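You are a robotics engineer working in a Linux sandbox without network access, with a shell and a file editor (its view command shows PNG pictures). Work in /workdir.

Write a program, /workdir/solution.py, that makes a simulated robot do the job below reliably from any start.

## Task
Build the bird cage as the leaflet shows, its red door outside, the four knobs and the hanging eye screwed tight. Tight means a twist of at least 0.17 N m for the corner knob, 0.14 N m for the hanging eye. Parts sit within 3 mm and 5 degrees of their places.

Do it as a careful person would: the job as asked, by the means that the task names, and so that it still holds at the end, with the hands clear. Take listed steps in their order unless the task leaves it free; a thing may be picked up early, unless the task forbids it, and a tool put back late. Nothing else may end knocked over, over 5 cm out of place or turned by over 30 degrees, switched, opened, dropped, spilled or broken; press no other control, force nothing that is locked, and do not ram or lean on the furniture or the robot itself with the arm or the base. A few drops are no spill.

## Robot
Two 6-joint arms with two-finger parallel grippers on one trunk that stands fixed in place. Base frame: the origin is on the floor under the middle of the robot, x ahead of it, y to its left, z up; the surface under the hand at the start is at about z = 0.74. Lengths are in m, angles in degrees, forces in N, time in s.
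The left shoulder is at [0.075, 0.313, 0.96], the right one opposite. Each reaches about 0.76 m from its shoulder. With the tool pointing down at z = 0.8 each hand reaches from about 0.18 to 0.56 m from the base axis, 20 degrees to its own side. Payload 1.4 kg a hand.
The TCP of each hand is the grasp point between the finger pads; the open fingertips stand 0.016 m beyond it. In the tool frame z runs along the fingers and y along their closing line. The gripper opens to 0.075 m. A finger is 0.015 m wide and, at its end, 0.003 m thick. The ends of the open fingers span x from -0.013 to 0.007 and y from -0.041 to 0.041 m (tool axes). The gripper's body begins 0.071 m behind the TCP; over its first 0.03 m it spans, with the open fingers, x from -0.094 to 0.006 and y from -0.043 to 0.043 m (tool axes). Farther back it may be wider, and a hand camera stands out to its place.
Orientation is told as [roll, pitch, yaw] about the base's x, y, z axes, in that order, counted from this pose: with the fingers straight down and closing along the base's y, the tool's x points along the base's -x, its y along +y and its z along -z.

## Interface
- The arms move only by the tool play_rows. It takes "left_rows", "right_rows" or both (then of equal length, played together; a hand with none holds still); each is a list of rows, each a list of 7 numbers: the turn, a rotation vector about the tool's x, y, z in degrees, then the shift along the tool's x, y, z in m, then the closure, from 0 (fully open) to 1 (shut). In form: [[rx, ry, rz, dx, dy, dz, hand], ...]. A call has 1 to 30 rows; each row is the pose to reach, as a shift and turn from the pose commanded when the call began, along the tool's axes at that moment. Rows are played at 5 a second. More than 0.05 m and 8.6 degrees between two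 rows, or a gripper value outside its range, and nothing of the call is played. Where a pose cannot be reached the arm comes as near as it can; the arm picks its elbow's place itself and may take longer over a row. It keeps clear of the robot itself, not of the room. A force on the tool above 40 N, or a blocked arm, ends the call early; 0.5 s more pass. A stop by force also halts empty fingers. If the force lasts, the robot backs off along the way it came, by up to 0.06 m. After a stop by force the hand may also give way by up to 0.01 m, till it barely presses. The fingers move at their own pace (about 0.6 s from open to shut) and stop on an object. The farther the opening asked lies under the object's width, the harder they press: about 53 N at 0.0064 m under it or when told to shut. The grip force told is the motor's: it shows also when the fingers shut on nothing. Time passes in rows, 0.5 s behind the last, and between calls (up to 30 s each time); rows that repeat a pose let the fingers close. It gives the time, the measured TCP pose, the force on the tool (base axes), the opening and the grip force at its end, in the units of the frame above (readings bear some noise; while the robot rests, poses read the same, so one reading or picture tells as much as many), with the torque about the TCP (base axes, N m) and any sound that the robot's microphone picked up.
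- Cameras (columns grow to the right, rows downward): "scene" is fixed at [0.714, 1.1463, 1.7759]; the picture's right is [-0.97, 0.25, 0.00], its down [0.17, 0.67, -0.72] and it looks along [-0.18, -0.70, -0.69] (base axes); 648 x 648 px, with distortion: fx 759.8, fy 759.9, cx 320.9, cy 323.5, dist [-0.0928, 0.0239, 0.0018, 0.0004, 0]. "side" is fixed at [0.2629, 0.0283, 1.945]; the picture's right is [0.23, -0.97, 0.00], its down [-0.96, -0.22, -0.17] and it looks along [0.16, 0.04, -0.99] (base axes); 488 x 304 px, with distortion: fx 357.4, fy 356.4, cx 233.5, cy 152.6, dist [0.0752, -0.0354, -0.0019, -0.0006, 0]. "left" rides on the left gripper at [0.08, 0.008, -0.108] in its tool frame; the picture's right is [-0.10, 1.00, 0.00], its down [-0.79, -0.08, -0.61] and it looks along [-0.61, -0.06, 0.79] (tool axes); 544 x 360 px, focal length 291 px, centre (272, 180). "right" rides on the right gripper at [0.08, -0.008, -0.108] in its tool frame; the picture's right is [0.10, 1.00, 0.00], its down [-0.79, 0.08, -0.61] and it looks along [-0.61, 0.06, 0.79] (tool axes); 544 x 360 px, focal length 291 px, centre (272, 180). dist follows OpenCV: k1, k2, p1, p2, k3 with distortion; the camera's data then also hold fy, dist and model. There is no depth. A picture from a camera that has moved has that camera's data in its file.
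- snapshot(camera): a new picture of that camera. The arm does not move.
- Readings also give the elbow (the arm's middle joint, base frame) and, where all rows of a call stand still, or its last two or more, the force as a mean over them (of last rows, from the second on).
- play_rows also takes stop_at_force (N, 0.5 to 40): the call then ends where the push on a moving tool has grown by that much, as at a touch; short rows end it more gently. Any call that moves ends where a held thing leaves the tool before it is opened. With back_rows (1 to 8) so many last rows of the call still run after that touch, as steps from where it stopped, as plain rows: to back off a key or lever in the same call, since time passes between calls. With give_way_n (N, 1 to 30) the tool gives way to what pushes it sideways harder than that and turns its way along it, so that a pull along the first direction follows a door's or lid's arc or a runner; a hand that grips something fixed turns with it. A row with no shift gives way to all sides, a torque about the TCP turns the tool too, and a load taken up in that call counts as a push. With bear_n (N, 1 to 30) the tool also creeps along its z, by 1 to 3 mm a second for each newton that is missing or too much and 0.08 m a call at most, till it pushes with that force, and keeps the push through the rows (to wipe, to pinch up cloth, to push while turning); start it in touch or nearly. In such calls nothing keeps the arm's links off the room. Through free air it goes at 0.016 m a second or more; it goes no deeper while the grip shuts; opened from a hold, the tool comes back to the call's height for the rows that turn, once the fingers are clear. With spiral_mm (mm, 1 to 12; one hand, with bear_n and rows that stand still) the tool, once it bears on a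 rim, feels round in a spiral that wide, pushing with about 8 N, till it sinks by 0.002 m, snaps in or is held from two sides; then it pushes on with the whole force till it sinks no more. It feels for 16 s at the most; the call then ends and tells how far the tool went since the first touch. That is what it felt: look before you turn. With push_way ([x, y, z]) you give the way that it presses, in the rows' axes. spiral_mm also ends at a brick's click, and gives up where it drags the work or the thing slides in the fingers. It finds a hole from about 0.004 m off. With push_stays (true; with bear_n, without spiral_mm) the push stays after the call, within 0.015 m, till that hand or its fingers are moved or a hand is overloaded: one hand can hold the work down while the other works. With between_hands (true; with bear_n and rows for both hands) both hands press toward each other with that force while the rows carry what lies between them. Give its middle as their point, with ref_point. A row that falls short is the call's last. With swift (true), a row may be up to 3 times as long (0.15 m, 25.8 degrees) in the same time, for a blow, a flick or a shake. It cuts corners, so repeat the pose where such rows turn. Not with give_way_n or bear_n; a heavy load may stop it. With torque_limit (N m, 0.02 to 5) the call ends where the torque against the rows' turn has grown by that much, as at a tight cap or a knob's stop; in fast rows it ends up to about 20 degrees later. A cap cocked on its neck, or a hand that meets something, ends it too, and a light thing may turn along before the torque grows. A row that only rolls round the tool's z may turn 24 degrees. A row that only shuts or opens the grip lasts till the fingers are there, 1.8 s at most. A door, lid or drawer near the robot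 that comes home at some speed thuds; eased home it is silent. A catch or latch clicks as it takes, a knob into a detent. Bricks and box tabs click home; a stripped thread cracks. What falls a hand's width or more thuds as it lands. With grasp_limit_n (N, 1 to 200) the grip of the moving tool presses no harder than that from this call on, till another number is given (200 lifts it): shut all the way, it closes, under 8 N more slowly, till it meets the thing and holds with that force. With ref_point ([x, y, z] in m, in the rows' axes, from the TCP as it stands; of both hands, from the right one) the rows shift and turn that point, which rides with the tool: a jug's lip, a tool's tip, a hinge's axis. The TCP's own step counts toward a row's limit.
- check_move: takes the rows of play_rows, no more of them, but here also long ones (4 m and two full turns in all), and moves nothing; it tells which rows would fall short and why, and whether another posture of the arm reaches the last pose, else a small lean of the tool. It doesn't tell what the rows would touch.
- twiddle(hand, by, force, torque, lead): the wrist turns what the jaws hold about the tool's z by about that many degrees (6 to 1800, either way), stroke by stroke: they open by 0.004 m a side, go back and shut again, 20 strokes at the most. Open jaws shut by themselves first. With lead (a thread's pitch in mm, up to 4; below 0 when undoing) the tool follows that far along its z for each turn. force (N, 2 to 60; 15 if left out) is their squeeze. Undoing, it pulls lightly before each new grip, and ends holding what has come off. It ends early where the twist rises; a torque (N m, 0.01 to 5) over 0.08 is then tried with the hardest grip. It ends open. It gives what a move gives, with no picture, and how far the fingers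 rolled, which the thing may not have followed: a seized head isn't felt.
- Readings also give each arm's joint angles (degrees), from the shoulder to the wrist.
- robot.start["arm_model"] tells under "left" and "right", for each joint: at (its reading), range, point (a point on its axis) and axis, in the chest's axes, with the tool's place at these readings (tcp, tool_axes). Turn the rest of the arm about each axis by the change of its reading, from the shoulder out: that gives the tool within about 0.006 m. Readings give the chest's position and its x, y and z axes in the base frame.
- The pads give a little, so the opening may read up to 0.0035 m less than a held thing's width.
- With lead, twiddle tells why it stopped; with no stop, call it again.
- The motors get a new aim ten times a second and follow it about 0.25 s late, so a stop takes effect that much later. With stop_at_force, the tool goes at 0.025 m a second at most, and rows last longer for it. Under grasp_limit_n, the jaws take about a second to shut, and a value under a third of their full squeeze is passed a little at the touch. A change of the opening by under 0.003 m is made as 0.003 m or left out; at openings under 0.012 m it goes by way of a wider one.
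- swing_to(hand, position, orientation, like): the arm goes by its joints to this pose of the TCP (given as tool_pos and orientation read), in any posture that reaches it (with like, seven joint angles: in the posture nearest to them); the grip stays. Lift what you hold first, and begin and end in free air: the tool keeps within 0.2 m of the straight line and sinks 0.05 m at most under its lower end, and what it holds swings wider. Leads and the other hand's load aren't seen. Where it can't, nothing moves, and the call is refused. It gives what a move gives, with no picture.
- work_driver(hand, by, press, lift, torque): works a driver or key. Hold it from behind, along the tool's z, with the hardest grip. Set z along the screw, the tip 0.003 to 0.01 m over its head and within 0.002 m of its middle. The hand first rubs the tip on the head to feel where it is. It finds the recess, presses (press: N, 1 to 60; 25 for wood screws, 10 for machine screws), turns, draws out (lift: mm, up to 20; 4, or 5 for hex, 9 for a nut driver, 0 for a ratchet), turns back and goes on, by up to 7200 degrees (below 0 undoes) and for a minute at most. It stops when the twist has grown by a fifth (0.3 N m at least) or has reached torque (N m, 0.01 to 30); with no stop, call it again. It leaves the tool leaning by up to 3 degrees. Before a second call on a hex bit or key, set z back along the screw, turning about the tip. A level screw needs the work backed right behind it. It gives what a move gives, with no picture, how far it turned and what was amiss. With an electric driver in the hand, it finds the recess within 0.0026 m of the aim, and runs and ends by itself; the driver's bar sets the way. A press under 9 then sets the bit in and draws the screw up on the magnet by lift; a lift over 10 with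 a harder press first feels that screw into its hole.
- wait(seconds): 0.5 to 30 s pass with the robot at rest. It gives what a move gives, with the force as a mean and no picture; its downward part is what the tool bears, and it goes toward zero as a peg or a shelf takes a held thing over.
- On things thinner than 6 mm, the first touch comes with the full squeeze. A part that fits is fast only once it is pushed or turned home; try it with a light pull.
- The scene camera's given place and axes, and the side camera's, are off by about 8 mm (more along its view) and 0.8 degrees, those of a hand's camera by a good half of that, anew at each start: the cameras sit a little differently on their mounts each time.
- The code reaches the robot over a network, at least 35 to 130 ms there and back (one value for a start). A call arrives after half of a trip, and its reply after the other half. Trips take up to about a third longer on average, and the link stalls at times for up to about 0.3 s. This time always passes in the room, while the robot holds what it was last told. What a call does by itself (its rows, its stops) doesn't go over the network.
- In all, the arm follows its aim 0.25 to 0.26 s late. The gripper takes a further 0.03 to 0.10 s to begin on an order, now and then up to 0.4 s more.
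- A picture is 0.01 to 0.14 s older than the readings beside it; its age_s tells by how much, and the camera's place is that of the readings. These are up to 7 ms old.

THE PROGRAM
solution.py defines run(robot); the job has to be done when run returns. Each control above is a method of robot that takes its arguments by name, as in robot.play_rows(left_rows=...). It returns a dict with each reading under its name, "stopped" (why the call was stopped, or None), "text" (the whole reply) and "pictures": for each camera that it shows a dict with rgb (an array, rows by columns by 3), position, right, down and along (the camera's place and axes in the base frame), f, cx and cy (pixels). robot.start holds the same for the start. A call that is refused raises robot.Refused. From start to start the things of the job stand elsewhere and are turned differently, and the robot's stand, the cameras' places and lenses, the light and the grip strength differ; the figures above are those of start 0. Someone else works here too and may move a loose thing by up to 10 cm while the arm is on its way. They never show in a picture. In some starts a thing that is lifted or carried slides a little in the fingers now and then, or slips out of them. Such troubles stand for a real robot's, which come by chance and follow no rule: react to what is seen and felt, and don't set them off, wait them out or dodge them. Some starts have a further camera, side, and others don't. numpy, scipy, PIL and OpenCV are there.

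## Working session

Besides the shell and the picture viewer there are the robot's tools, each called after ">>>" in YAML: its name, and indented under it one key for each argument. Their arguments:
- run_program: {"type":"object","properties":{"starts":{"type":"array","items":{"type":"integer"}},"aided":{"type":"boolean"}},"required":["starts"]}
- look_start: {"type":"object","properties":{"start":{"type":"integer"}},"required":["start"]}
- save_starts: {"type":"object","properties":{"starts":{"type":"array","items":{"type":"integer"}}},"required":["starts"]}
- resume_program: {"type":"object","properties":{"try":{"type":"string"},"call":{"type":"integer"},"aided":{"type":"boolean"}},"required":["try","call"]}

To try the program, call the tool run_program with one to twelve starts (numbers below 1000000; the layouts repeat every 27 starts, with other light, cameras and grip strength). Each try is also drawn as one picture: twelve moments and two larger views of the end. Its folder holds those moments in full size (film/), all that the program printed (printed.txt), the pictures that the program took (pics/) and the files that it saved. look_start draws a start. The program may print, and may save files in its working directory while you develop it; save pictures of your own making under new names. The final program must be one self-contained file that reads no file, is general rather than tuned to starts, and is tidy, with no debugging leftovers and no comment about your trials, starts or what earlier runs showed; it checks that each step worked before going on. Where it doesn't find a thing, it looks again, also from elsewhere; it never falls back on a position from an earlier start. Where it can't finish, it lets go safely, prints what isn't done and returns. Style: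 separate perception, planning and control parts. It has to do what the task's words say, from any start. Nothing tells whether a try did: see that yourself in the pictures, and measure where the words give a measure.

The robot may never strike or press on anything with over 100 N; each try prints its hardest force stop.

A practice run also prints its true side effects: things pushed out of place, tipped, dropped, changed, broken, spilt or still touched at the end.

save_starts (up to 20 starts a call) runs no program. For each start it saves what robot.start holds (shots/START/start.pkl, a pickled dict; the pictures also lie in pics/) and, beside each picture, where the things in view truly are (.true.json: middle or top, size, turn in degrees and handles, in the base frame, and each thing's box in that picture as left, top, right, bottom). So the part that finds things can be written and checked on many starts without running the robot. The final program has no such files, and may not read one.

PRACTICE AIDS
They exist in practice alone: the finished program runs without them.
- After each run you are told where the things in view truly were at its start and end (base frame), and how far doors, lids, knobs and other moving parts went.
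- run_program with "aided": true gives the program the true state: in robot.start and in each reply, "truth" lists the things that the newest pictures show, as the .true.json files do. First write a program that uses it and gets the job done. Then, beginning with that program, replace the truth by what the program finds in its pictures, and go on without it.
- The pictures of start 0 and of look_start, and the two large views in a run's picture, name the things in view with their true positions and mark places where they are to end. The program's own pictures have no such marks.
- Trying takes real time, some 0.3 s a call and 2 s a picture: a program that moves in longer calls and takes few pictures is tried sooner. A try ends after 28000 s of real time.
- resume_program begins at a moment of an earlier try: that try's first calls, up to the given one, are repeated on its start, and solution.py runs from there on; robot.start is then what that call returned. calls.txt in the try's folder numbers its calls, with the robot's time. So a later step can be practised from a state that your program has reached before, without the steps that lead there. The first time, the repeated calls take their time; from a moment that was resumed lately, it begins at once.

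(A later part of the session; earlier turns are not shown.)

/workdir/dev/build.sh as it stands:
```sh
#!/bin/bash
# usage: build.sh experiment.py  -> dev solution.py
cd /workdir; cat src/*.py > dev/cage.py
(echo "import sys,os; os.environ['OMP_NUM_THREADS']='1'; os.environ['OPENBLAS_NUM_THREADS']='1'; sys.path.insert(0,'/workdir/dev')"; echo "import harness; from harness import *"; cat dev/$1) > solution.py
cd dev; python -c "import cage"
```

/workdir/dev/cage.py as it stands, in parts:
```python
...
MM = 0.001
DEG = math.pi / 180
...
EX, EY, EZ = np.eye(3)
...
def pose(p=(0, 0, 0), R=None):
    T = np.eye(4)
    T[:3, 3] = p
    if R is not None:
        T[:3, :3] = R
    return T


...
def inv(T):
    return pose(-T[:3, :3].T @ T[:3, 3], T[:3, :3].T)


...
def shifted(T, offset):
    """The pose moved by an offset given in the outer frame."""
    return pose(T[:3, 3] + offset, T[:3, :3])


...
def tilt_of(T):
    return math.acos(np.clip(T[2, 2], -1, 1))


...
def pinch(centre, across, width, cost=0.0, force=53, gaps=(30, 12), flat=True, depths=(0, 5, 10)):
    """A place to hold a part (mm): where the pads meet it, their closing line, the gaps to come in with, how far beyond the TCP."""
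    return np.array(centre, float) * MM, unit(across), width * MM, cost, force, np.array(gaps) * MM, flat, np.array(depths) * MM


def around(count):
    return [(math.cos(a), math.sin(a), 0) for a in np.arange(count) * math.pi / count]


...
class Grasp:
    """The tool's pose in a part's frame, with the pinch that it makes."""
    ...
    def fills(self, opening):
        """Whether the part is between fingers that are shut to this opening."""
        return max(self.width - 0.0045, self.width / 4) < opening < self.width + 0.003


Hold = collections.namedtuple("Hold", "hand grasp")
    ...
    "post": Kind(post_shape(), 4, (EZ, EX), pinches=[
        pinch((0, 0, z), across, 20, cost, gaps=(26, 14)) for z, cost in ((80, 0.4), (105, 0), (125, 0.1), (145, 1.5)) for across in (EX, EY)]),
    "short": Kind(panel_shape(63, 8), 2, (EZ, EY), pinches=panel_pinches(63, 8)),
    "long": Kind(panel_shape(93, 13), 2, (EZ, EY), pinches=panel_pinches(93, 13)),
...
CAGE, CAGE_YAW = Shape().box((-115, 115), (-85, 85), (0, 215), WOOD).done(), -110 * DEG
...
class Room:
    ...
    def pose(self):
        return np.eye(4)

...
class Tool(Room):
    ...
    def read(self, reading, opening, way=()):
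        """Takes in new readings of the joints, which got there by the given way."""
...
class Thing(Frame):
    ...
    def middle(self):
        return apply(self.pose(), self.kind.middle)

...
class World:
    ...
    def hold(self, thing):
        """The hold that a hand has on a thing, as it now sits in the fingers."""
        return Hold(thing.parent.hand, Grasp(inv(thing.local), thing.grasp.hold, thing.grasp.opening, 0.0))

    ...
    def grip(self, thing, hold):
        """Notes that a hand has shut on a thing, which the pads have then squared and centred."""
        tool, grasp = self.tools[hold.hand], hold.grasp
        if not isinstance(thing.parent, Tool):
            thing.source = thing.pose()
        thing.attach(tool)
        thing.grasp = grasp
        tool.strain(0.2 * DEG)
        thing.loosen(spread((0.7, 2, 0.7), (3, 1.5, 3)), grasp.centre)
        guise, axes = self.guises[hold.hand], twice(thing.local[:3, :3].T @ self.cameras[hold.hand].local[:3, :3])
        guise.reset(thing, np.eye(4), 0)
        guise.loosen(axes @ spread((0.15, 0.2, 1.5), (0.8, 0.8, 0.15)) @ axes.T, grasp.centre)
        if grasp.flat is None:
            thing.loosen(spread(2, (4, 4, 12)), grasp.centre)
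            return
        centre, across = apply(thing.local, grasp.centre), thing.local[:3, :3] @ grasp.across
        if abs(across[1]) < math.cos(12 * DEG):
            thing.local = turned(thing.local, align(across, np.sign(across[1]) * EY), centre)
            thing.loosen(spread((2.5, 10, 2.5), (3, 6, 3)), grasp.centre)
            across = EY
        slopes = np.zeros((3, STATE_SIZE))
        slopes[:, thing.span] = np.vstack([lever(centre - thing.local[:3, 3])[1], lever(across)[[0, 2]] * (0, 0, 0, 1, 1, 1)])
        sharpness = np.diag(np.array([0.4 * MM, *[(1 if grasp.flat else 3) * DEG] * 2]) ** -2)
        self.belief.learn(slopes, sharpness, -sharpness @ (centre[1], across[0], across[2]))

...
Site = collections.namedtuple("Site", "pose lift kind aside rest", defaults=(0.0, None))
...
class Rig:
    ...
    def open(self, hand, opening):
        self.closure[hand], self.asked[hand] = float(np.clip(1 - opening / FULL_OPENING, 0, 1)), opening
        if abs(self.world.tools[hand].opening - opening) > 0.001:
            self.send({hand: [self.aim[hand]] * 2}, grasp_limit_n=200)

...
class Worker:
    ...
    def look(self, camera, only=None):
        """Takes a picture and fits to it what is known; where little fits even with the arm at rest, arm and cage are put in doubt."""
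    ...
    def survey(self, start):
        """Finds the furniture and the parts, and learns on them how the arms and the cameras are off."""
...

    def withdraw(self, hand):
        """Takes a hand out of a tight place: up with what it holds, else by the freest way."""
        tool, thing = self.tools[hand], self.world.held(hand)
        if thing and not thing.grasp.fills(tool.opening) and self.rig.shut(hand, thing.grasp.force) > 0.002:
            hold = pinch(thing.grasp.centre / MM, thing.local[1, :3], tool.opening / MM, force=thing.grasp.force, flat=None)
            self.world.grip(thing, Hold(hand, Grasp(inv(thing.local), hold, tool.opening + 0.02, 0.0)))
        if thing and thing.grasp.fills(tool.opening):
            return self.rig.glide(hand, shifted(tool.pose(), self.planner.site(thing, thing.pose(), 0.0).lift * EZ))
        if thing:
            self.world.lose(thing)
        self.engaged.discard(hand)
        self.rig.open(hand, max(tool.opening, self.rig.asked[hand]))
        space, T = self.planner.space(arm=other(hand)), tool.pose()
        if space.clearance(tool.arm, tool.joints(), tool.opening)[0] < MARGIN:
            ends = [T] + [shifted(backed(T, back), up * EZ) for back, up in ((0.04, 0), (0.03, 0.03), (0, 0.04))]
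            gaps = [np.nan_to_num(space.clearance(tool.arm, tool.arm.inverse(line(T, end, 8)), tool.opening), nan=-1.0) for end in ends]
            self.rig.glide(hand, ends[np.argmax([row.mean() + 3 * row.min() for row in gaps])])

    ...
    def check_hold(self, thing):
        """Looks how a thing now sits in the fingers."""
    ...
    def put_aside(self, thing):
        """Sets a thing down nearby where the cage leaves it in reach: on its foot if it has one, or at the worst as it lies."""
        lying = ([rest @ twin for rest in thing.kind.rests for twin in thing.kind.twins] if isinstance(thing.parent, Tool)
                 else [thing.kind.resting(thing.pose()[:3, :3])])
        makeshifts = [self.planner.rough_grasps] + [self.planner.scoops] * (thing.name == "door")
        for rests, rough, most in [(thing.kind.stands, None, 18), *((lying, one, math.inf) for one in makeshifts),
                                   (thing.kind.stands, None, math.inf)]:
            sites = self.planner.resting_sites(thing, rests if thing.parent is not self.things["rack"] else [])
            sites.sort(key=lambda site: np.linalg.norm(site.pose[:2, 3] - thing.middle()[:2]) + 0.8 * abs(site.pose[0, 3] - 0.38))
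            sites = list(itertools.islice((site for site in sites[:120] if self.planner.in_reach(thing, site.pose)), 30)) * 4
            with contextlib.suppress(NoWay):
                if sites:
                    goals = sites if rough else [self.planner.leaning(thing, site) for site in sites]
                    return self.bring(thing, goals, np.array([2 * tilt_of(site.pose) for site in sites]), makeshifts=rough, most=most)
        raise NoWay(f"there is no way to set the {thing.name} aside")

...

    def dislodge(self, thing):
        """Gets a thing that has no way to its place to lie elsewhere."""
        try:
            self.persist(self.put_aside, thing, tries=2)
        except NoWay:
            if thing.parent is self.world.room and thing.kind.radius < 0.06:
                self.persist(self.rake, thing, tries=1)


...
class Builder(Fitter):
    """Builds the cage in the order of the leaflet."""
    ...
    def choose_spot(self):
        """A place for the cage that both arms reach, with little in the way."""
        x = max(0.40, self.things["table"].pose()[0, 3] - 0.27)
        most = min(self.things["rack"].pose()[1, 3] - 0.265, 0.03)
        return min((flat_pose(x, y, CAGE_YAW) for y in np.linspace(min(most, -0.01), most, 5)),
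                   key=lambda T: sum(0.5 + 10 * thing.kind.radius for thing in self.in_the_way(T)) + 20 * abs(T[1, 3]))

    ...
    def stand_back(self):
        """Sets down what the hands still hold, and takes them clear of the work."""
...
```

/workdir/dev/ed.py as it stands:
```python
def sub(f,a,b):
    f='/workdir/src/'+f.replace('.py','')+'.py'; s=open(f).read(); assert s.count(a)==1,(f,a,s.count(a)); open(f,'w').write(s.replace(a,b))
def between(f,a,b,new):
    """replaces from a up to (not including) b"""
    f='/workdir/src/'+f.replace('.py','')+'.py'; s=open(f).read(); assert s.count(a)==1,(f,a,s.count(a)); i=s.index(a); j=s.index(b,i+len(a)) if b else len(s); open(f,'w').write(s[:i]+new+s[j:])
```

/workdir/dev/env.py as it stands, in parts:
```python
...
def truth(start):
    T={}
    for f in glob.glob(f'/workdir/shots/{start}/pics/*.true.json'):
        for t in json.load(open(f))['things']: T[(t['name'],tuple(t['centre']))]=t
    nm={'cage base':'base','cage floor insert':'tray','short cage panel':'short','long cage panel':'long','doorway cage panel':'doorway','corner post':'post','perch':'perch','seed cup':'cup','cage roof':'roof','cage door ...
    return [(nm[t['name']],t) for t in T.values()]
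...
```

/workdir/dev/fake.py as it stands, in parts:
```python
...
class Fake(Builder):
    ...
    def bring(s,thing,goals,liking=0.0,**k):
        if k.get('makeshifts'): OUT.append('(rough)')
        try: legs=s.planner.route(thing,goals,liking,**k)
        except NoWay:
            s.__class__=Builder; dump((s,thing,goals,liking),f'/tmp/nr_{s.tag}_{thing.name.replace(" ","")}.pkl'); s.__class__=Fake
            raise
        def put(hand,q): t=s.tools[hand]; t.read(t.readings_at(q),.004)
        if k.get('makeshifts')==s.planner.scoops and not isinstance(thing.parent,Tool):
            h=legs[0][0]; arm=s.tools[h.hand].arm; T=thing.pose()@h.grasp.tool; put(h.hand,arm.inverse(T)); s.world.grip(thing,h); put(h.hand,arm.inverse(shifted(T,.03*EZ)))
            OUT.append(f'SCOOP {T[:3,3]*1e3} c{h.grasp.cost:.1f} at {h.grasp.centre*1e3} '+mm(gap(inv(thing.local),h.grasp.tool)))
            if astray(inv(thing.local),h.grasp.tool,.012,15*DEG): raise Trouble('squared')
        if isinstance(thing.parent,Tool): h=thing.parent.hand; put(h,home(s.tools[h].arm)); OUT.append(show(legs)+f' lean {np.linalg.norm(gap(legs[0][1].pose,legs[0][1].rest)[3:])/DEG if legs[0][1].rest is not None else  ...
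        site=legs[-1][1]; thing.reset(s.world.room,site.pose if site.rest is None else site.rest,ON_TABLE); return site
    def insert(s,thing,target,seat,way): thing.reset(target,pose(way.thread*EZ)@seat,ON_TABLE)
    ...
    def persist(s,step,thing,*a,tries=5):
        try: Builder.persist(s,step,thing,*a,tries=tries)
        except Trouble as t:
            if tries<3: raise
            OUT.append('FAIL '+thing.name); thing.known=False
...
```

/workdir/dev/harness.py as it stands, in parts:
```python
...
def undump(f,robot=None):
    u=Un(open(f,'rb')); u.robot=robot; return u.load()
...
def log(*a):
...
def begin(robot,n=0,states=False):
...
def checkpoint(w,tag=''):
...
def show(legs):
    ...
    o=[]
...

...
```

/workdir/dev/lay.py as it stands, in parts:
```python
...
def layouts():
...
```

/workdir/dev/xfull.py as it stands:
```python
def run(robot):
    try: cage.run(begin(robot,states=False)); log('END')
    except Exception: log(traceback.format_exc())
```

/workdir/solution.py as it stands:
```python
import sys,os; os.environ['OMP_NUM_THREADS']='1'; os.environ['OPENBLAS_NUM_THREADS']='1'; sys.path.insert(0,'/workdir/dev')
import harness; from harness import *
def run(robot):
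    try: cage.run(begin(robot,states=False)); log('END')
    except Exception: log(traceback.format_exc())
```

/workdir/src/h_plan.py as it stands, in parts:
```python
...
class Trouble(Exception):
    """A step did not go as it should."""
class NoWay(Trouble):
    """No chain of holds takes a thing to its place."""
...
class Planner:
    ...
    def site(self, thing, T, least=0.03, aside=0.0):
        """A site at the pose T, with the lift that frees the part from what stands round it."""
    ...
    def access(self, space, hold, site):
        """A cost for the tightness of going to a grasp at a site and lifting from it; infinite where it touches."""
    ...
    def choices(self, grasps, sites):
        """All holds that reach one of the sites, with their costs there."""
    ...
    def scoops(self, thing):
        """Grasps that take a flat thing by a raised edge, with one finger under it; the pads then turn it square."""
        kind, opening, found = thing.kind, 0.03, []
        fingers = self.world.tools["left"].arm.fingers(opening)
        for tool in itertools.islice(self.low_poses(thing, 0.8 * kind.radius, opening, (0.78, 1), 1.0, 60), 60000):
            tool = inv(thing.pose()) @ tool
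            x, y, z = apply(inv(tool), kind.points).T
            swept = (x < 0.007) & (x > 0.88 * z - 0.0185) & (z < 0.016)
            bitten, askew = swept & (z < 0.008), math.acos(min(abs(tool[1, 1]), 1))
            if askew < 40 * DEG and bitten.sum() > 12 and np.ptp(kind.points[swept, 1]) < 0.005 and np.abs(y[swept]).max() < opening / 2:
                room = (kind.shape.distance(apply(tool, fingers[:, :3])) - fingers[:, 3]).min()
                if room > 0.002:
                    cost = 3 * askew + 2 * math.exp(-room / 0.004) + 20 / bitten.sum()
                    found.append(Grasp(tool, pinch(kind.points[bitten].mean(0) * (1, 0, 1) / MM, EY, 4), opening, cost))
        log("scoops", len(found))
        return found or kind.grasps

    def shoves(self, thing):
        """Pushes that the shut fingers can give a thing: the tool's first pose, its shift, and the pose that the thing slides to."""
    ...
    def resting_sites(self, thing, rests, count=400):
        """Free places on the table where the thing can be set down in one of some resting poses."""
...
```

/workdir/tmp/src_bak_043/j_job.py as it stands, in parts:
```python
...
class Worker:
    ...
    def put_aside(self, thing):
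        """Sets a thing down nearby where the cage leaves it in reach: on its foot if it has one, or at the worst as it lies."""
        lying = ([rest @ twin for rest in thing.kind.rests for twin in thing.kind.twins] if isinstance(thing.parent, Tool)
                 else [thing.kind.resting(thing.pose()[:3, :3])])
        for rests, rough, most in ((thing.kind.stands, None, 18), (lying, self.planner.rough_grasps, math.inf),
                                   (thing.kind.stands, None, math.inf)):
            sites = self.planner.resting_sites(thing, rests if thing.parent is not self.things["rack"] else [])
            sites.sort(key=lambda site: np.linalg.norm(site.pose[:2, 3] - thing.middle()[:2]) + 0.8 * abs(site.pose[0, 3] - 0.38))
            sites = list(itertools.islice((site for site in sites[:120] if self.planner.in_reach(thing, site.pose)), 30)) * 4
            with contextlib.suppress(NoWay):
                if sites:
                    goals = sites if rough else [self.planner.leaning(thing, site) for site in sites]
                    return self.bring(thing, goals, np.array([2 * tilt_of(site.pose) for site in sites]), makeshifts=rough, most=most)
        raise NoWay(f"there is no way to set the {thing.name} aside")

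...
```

```bash
cd /workdir/dev; cat > t7.py <<'EOF'
from fake import *
w,thing,goals,liking=undump('/tmp/nr_5_post4.pkl'); P=w.planner
print([(t.name,(t.middle()*1e3).round()) for t in w.world.all('post')])
space=P.space([thing]); start=P.site(thing,thing.pose())
for name,sites in (('start',[start]),('goal',goals)):
    holds,costs=P.choices(thing.kind.grasps,sites); ok=[]
    for h,c in zip(holds,costs):
        for k in np.flatnonzero(np.isfinite(c)):
            a=P.access(space,h,sites[k])
            if a<math.inf: ok.append((round(c[k]+a,1),show([(h,sites[k])])))
    print(name,len(holds),len(ok),sorted(ok)[:8], sites[0].lift, sites[0].pose[:3,3])
EOF
python t7.py; grep -h "route post" ../runs/04[01]*/log.txt | cut -d' ' -f3- | sort | awk '{print}' | cut -c1-80 | head -70 | tr '\n' ';'
```

```text
[('post 1', array([ 432., -121.,  835.])), ('post 2', array([300., -73., 835.])), ('post 3', array([368., 115., 835.])), ('post 4', array([326., 367., 828.]))]
start 412 314 [(np.float64(0.1), 'l[0,0,105]p0>seat'), (np.float64(0.1), 'l[0,0,105]p0>seat'), (np.float64(0.1), 'l[0,0,105]p15>seat'), (np.float64(0.1), 'l[0,0,105]p15>seat'), (np.float64(0.1), 'l[0,0,105]p15>seat'), (np.float64(0.1), 'l[0,0,105]p15>seat'), (np.float64(0.1), 'l[0,0,105]p30>seat'), (np.float64(0.2), 'l[0,0,105]p0>seat')] 0.060000000000000005 [0.33 0.37 0.75]
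goal 552 0 [] 0.211 [0.5  0.07 0.76]
post 1 1.1 l[0,0,125]p60>seat;post 1 1.1 l[0,0,125]p60>seat;post 1 1.1 l[0,0,125]p60>seat;post 1 1.1 r[0,0,125]p60>seat;post 1 1.1 r[0,0,125]p60>seat;post 1 1.1 r[0,0,125]p60>seat;post 1 1.1 r[0,0,125]p60>seat;post 1 1.2 l[0,0,125]p60>seat;post 1 1.2 r[0,0,125]p60>seat;post 1 1.3 l[0,0,125]p60>seat;post 1 1.3 l[0,0,125]p60>seat;post 1 1.3 l[0,0,125]p60>seat;post 1 1.4 l[0,0,125]p60>seat;post 1 1.4 l[0,0,125]p60>seat;post 1 1.4 l[0,0,125]p60>seat;post 1 1.4 l[0,0,125]p60>seat;post 1 1.4 r[0,0,145]p45>seat;post 1 1.4 r[0,0,145]p45>seat;post 1 1.5 l[0,0,125]p60>seat;post 1 inf NONE;post 1 inf NONE;post 1 inf NONE;post 1 inf NONE;post 1 inf NONE;post 1 inf NONE;post 1 inf NONE;post 1 inf NONE;post 1 inf NONE;post 1 inf NONE;post 1 inf NONE;post 1 inf NONE;post 1 inf NONE;post 1 inf NONE;post 1 inf NONE;post 1 inf NONE;post 1 inf NONE;post 2 0.9 l[0,0,125]p60>seat;post 2 1.0 l[0,0,125]p60>seat;post 2 1.0 l[0,0,125]p60>seat;post 2 1.0 l[0,0,125]p60>seat;post 2 1.1 l[0,0,125]p45>seat;post 2 1.1 l[0,0,125]p60>seat;post 2 1.1 l[0,0,125]p60>seat;post 2 1.1 l[0,0,125]p60>seat;post 2 1.1 l[0,0,125]p60>seat;post 2 1.1 l[0,0,125]p60>seat;post 2 1.1 l[0,0,125]p60>seat;post 2 1.1 l[0,0,125]p60>seat;post 2 1.2 l[0,0,125]p45>seat;post 2 1.3 l[0,0,105]p45>seat;post 2 1.3 l[0,0,125]p45>seat;post 2 1.3 l[0,0,125]p60>seat;post 2 1.4 r[0,0,125]p60>seat;post 2 1.4 r[0,0,125]p60>seat;post 3 0.6 l[0,0,125]p45>seat;post 3 0.6 l[0,0,125]p45>seat;post 3 0.6 l[0,0,125]p45>seat;post 3 0.6 l[0,0,125]p45>seat;post 3 0.6 l[0,0,125]p45>seat;post 3 0.6 l[0,0,125]p45>seat;post 3 0.6 l[0,0,125]p45>seat;post 3 0.6 l[0,0,125]p45>seat;post 3 0.6 l[0,0,125]p45>seat;post 3 0.6 l[0,0,125]p45>seat;post 3 0.6 l[0,0,125]p45>seat;post 3 0.7 l[0,0,125]p45>seat;post 3 0.7 l[0,0,125]p45>seat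;post 3 0.7 l[0,0,125]p45>seat;post 3 0.7 l[0,0,125]p45>seat;post 3 0.7 l[0,0,125]p45>seat;
```

```bash
cd /workdir/dev; cat > e3.py <<'EOF'
from ed import *
between('e_kit','''        pinch((0, 0, z), across, 20, cost, gaps=(26, 14))''','''    "short":''','''        pinch((0, 0, z), across, width, cost + (width > 20), flat=width == 20, gaps=(24, 13))
        for z, cost in ((80, 0.4), (105, 0), (125, 0.1), (145, 1.5)) for across, width in zip(around(4), (20, 28.3) * 2)]),
''')
sub('f_world','np.sign(across[1]) * EY','math.copysign(1, across[1]) * EY')
between('j_job','''            hold = pinch(thing.grasp.centre / MM''','''        if thing and thing.grasp.fills(tool.opening):''','''            self.regrip(thing)
''')
sub('j_job','''    def withdraw(self, hand):''','''    def regrip(self, thing):
        """Notes that a thing has turned in the fingers: into another pinch at the same place that fits their opening, or anyhow."""
        tool, old, T = thing.parent, thing.grasp, inv(thing.local)
        anyhow = pinch(old.centre / MM, T[:3, 1], tool.opening / MM, force=old.force, flat=None)
        grasps = [Grasp(T, hold, tool.opening + 0.02, 0.0) for hold in [*thing.kind.pinches, anyhow] if np.allclose(hold[0], old.centre)]
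        self.world.grip(thing, Hold(tool.hand, next(grasp for grasp in grasps if grasp.fills(tool.opening))))

    def withdraw(self, hand):''')
EOF
python e3.py && ./build.sh xfull.py; (timeout 570 python fake.py 5 6 0 3 > ../tmp/f1.txt 2>&1 & timeout 570 python fake.py 16 17 15 > ../tmp/f2.txt 2>&1 & wait); cat ../tmp/f1.txt ../tmp/f2.txt | cut -c1-1200
```

```text
5 26s l90 r130 r140 l140 r90 | [ 0.4 -0. ];c1.6;Bl[-10   7  15]p30 r[10 -7 15]p45 up35;short 2 8.7 lp58>air rp60;doorway 7.6 lp57>air rp60;door 6.7 lp76>air rp30
6 18s r140 l100 r150 l150 r90 | [ 0.4  -0.04];c1.3;Bl[10  7 15]p60 r[-10  -7  15]p60 up35;doorway 7.9 lp82>air rp30;door 6.2 lp95>air rp15;eye 12.8 rp68>air lp90
0 54s l90 r140 l140 r130 l90 | [0.4 0. ];k2 14.3 rp80>air lp0>T;k3 13.3 rp84>air lp26>T;FAIL tray;c1.7;Bl[10  7 15]p45 r[-10  -7  15]p60 up35;FAIL tray;doorway 7.7 lp48>air rp45;(rough);door 9.1 lp40>T;door 7.1 lp82>air rp15;(rough);k4 7.1 lp18>T;(rough);eye 9.8 rp51>T
3 60s r150 r150 l100 r90 | [0.4 0. ];(rough);(rough);(rough);FAIL k2;k3 15.2 rp32>air lp41>T;c1.1;Bl[10  7 15]p45 r[-10  -7  15]p60 up35;short 2 9.2 lp59>air rp60;doorway 7.7 lp61>air rp30;door 11.7 lp24>T lp86>air rp0;FAIL k2;eye 12.9 rp60>air lp45
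16 21s r140 l80 r150 l140 r90 | [ 0.41 -0.03];c3.7;Bl[10  7 15]p60 r[-10   7  15]p45 up55;short 2 10.0 lp54>air rp60;doorway 8.2 lp63>air rp45;door 7.5 lp79>air rp30
17 26s r130 l100 r140 l140 r90 | [ 0.4 -0. ];(rough);k2 9.3 rp45>T;(rough);c0.9;Bl[10  7 15]p30 r[-10  -7  15]p60 up35;short 2 10.0 lp47>air rp60;doorway 7.7 lp96>air rp45;door 6.5 lp83>air rp30
15 198s l90 r140 r150 l140 l90 | [0.4 0. ];(rough);k1 7.6 rp40>T;(rough);k2 9.0 rp48>T;c1.3;Bl[10  7 15]p45 r[-10  -7  15]p45 up35;(rough);(rough);scoops 37;(rough);(rough);scoops 44;SHOVE 1037 0.0 lp63>T [-31.8    7.92   0.  ] [-28.8 3.4 0.0 | -0.0 -0.0 -19.9];(rough);door 10.3 lp49>T;door 6.6 lp86>air rp15;(rough);k4 7.4 lp40>T;(rough);k2 9.3 rp34>T;eye 13.1 rp19>T rp26>T rp75
```

```bash
cd /workdir/dev; cat > e4.py <<'EOF'
from ed import *
between('j_job','''        makeshifts = [self.planner.rough_grasps]''','''            sites = self.planner.resting_sites(thing, rests''','''        for rests, rough, most in ((thing.kind.stands, None, 18), (lying, self.planner.rough_grasps, math.inf),
                                   (thing.kind.stands, None, math.inf)):
''')
between('j_job','''    def dislodge(self, thing):''',None,'''    def scoop(self, thing):
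        """Lifts a flat thing by a raised edge."""
        self.bring(thing, [Site(shifted(thing.pose(), 0.06 * EZ - 0.03 * EX), 0.0, "air")], makeshifts=self.planner.scoops)

    def dislodge(self, thing):
        """Gets a thing that has no way to its place to lie elsewhere, or at least into a hand."""
        small = thing.parent is self.world.room and thing.kind.radius < 0.06
        for step in [self.put_aside] + [self.scoop, self.rake] * small:
            with contextlib.suppress(NoWay):
                return self.persist(step, thing, tries=1)
''')
sub('h_plan','''        log("scoops", len(found))
        return found or kind.grasps''','''        log("scoops", len(found))
        if not found:
            raise NoWay(f"no finger gets under the {thing.name}")
        return found''')
EOF
python e4.py; python - <<'EOF'
s=open('fake.py').read()
s=s.replace("if tries<3: raise","if tries<4: raise")
s=s.replace("raise Trouble('squared')\n","raise Trouble('squared')\n            return\n")
open('fake.py','w').write(s)
EOF
./build.sh xfull.py; for r in ../runs/04[01]_start{68,79,85,88,95,106}; do [ -d $r ] && echo $r && grep -h "route door \|TROUBLE.* door\b\|raked\|CHECKPOINT door " $r/log.txt | cut -c1-110 | grep -v NONE| head -14; done;  (timeout 570 python fake.py 24 25 > ../tmp/f1.txt 2>&1 & timeout 570 python fake.py 15 > ../tmp/f2.txt 2>&1 & wait); cat ../tmp/f1.txt ../tmp/f2.txt | cut -c1-1200
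```

```text
../runs/040_start68
[557] TROUBLE there is no way to bring the door to its place
[560] route door 8.3 l[0,-2,51]p45>table
[568] TROUBLE the left hand missed the door
[581] TROUBLE there is no way to bring the door to its place
[581] route door 11.1 l[-4,-3,58]p54>table
[589] TROUBLE the left hand missed the door
[680] TROUBLE the door is not to be seen
[774] TROUBLE the door is not to be seen
[871] TROUBLE the door is not to be seen
[966] TROUBLE the door is not to be seen
[1066] TROUBLE the door is not to be seen
../runs/040_start79
[550] TROUBLE there is no way to bring the door to its place
[554] route door 10.6 l[3,-4,46]p47>table
[562] TROUBLE the left hand missed the door
[572] TROUBLE there is no way to bring the door to its place
[572] TROUBLE there is no way to set the door aside
[572] route door 18.7 l[0,-10,33]p43>table
[584] raked [-60.   0.  -0.] [-58.3 2.8 -0.3 | -0.2 -0.0 3.7]
[584] CHECKPOINT door 1310s 1188r 158c 349M 235m
[584] TROUBLE there is no way to bring the door to its place
[586] route door 11.3 l[-17,-3,49]p49>table
[600] route door 9.0 l[-17,-3,49]p78>air r[0,-14,59]p15>seat
[655] CHECKPOINT door 1442s 1285r 173c 354M 236m
../runs/040_start85
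../runs/041_start85
../runs/040_start88
[560] TROUBLE there is no way to bring the door to its place
[563] route door 8.4 l[5,-2,50]p47>table
[571] TROUBLE the left hand missed the door
[585] TROUBLE there is no way to bring the door to its place
[585] route door 9.7 l[0,-1,43]p38>table
[601] CHECKPOINT door 1434s 1358r 214c 570M 234m
[601] route door 7.6 l[0,0,56]p73>air r[0,-14,59]p15>seat
[641] CHECKPOINT door 1514s 1400r 220c 570M 234m
../runs/041_start95
[651] TROUBLE there is no way to bring the door to its place
[655] route door 10.7 l[1,4,43]p54>table
[663] TROUBLE the left hand missed the door
[675] route door 14.5 l[-18,0,58]p70>table l[0,0,56]p90>air r[0,-14,59]p15>seat
[736] CHECKPOINT door 1728s 1319r 250c 357M 245m
[1142] raked [-9.4 -22.7 0.0 | -0.0 0.0 44.4] [-15.8 -14.1 -11.1 | 91.5 -11.0 49.9]
../runs/041_start106
[602] TROUBLE there is no way to bring the door to its place
[607] TROUBLE there is no way to set the door aside
[619] raked [-2.2 9.9 0.0 | 0.0 0.0 55.1] [-19.8 -7.7 -0.5 | 0.3 -0.7 40.5]
[619] CHECKPOINT door 1407s 1057r 174c 363M 249m
[619] TROUBLE there is no way to bring the door to its place
[622] route door 8.7 l[-1,1,48]p38>table
[638] CHECKPOINT door 1449s 1081r 178c 363M 249m
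[638] route door 7.7 l[0,0,56]p87>air r[0,-14,59]p30>seat
[682] CHECKPOINT door 1543s 1141r 186c 368M 249m
Traceback (most recent call last):
  File "/workdir/dev/cage.py", line 2711, in persist
    step(thing, *args)
    ~~~~^^^^^^^^^^^^^^
  File "/workdir/dev/cage.py", line 3156, in build_in
    self.fit(thing, self.things["doorway" if kind == "door" else "base"], seats, WAYS[kind],
    ~~~~~~~~^^^^^^^^^^^^^^^^^^^^^^^^^^^^^^^^^^^^^^^^^^^^^^^^^^^^^^^^^^^^^^^^^^^^^^^^^^^^^^^^
  File "/workdir/dev/cage.py", line 2995, in fit
    site = self.bring(thing, goals, np.repeat(liking, len(turns_)) if liking else 0.0)
  File "/workdir/dev/fake.py", line 17, in bring
    try: legs=s.planner.route(thing,goals,liking,**k)
              ~~~~~~~~~~~~~~~^^^^^^^^^^^^^^^^^^^^^^^^
  File "/workdir/dev/cage.py", line 1949, in route
    raise NoWay(f"there is no way to bring the {thing.name} to its place")
cage.NoWay: there is no way to bring the door to its place

During handling of the above exception, another exception occurred:

Traceback (most recent call last):
  File "/workdir/dev/fake.py", line 49, in <module>
    try: w.lay_out(); w.assemble()
                      ~~~~~~~~~~^^
  File "/workdir/dev/cage.py", line 3189, in assemble
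    self.persist(step, thing)
    ~~~~~~~~~~~~^^^^^^^^^^^^^
  File "/workdir/dev/fake.py", line 39, in persist
    try: Builder.persist(s,step,thing,*a,tries=tries)
         ~~~~~~~~~~~~~~~^^^^^^^^^^^^^^^^^^^^^^^^^^^^^
  File "/workdir/dev/cage.py", line 2721, in persist
    self.dislodge(thing)
    ~~~~~~~~~~~~~^^^^^^^
  File "/workdir/dev/cage.py", line 2861, in dislodge
    for step in [self.put_aside] + [self.scoop, self.rake] * small:
                                   ~~~~~~~~~~~~~~~~~~~~~~~~^~~~~~~
TypeError: can't multiply sequence by non-int of type 'numpy.bool'
Traceback (most recent call last):
  File "/workdir/dev/cage.py", line 2711, in persist
    step(thing, *args)
    ~~~~^^^^^^^^^^^^^^
  File "/workdir/dev/cage.py", line 3156, in build_in
    self.fit(thing, self.things["doorway" if kind == "door" else "base"], seats, WAYS[kind],
    ~~~~~~~~^^^^^^^^^^^^^^^^^^^^^^^^^^^^^^^^^^^^^^^^^^^^^^^^^^^^^^^^^^^^^^^^^^^^^^^^^^^^^^^^
  File "/workdir/dev/cage.py", line 2995, in fit
    site = self.bring(thing, goals, np.repeat(liking, len(turns_)) if liking else 0.0)
  File "/workdir/dev/fake.py", line 17, in bring
    try: legs=s.planner.route(thing,goals,liking,**k)
              ~~~~~~~~~~~~~~~^^^^^^^^^^^^^^^^^^^^^^^^
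  File "/workdir/dev/cage.py", line 1949, in route
    raise NoWay(f"there is no way to bring the {thing.name} to its place")
cage.NoWay: there is no way to bring the door to its place

During handling of the above exception, another exception occurred:

Traceback (most recent call last):
  File "/workdir/dev/fake.py", line 49, in <module>
    try: w.lay_out(); w.assemble()
                      ~~~~~~~~~~^^
  File "/workdir/dev/cage.py", line 3189, in assemble
    self.persist(step, thing)
    ~~~~~~~~~~~~^^^^^^^^^^^^^
  File "/workdir/dev/fake.py", line 39, in persist
    try: Builder.persist(s,step,thing,*a,tries=tries)
         ~~~~~~~~~~~~~~~^^^^^^^^^^^^^^^^^^^^^^^^^^^^^
  File "/workdir/dev/cage.py", line 2721, in persist
    self.dislodge(thing)
    ~~~~~~~~~~~~~^^^^^^^
  File "/workdir/dev/cage.py", line 2861, in dislodge
    for step in [self.put_aside] + [self.scoop, self.rake] * small:
                                   ~~~~~~~~~~~~~~~~~~~~~~~~^~~~~~~
TypeError: can't multiply sequence by non-int of type 'numpy.bool'
```

```bash
cd /workdir/dev; cat > e5.py <<'EOF'
from ed import *
between('j_job','''        small = thing.parent is self.world.room and''','''            with contextlib.suppress(NoWay):
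                return self.persist(step''','''        steps = [self.put_aside]
        if thing.parent is self.world.room and thing.kind.radius < 0.06:
            steps = [self.scoop] * (thing.name == "door") + [self.put_aside, self.rake]
        for step in steps:
''')
EOF
python e5.py; cat xfull.py xsurvey.py build.sh; cat > xdoor.py <<'EOF'
from harness import *
def run(robot):
    b=begin(robot); w=Builder(b)
    try:
        w.survey(robot.start); checkpoint(w,'survey'); d=w.things['door']; w.planner.reserved=[(CAGE,w.choose_spot())]
        for k in range(4):
            try: w.persist(w.scoop,d,tries=1)
            except Trouble as t: log('T',t)
            if isinstance(d.parent,Tool): break
        if isinstance(d.parent,Tool):
            w.check_hold(d); w.look('scene'); log('HELD',d.middle()*1e3,[o for o in (b.truth['things'] if isinstance(b.truth,dict) else b.truth) if o['name']=='cage door'])
            w.persist(w.put_aside,d,tries=4)
            log('END',d.middle()*1e3,tilt_of(d.pose())/DEG)
    except Trouble as t: log('STOP',t)
    except Exception: log(traceback.format_exc())
    w.stand_back()
EOF
./build.sh xdoor.py; (timeout 570 python fake.py 24 25 > ../tmp/f1.txt 2>&1 & timeout 570 python fake.py 15 > ../tmp/f2.txt 2>&1 & wait); cat ../tmp/f1.txt ../tmp/f2.txt | tail -5 | cut -c1-1200
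```

```text
def run(robot):
    try: cage.run(begin(robot,states=False)); log('END')
    except Exception: log(traceback.format_exc())
def run(robot):
    try:
        b=begin(robot); w=Builder(b); w.survey(b.start); checkpoint(w,'survey'); log('END')
    except Exception: log(traceback.format_exc())
#!/bin/bash
# usage: build.sh experiment.py  -> dev solution.py
cd /workdir; cat src/*.py > dev/cage.py
(echo "import sys,os; os.environ['OMP_NUM_THREADS']='1'; os.environ['OPENBLAS_NUM_THREADS']='1'; sys.path.insert(0,'/workdir/dev')"; echo "import harness; from harness import *"; cat dev/$1) > solution.py
cd dev; python -c "import cage"
24 45s l90 r130 r140 l140 l90 | [0.4 0. ];k1 12.8 rp53>air lp10>T;k4 6.9 rp50>T rp11>T;c4.5;Bl[-10   7  15]p45 r[-10  -7  15]p60 up35;doorway 7.9 lp49>air rp45;(rough);scoops 2870;SCOOP [711.64 389.91 765.54] c1.6 at [20.83  0.   56.68] [0.6 -4.5 2.8 | 13.6 0.0 -12.8];door 13.1 lp58>T lp75>air rp30;lp58>T lp75>air rp30 lean 25
25 29s r130 r130 l110 l140 r90 | [0.4  0.01];(rough);k1 8.4 lp45>T;c1.1;Bl[10 -7 15]p60 r[-10   7  15]p45 up35;doorway 7.9 lp99>air rp60;(rough);scoops 1535;SCOOP [706.54 394.96 765.7 ] c2.2 at [24.71 -0.   54.91] [2.1 -5.0 1.6 | 3.7 0.1 -29.5];door 17.9 lp82>air rp36>air lp78>air rp15;lp82>air rp36>air lp78>air rp15 lean 0
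15 184s l90 r140 r150 l140 l90 | [0.4 0. ];(rough);k1 7.6 rp40>T;(rough);k2 9.0 rp48>T;c1.3;Bl[10  7 15]p45 r[-10  -7  15]p45 up35;(rough);scoops 34;SCOOP [712.7  490.56 764.82] c3.1 at [25.21 -0.   52.4 ] [2.0 -1.6 -0.6 | -32.7 0.2 -22.2];door 17.5 lp69>air rp95>air lp94>air rp30;lp69>air rp95>air lp94>air rp30 lean 0;(rough);k4 7.7 lp31>T;(rough);k2 9.3 rp21>T;eye 12.5 rp40>air lp30
```

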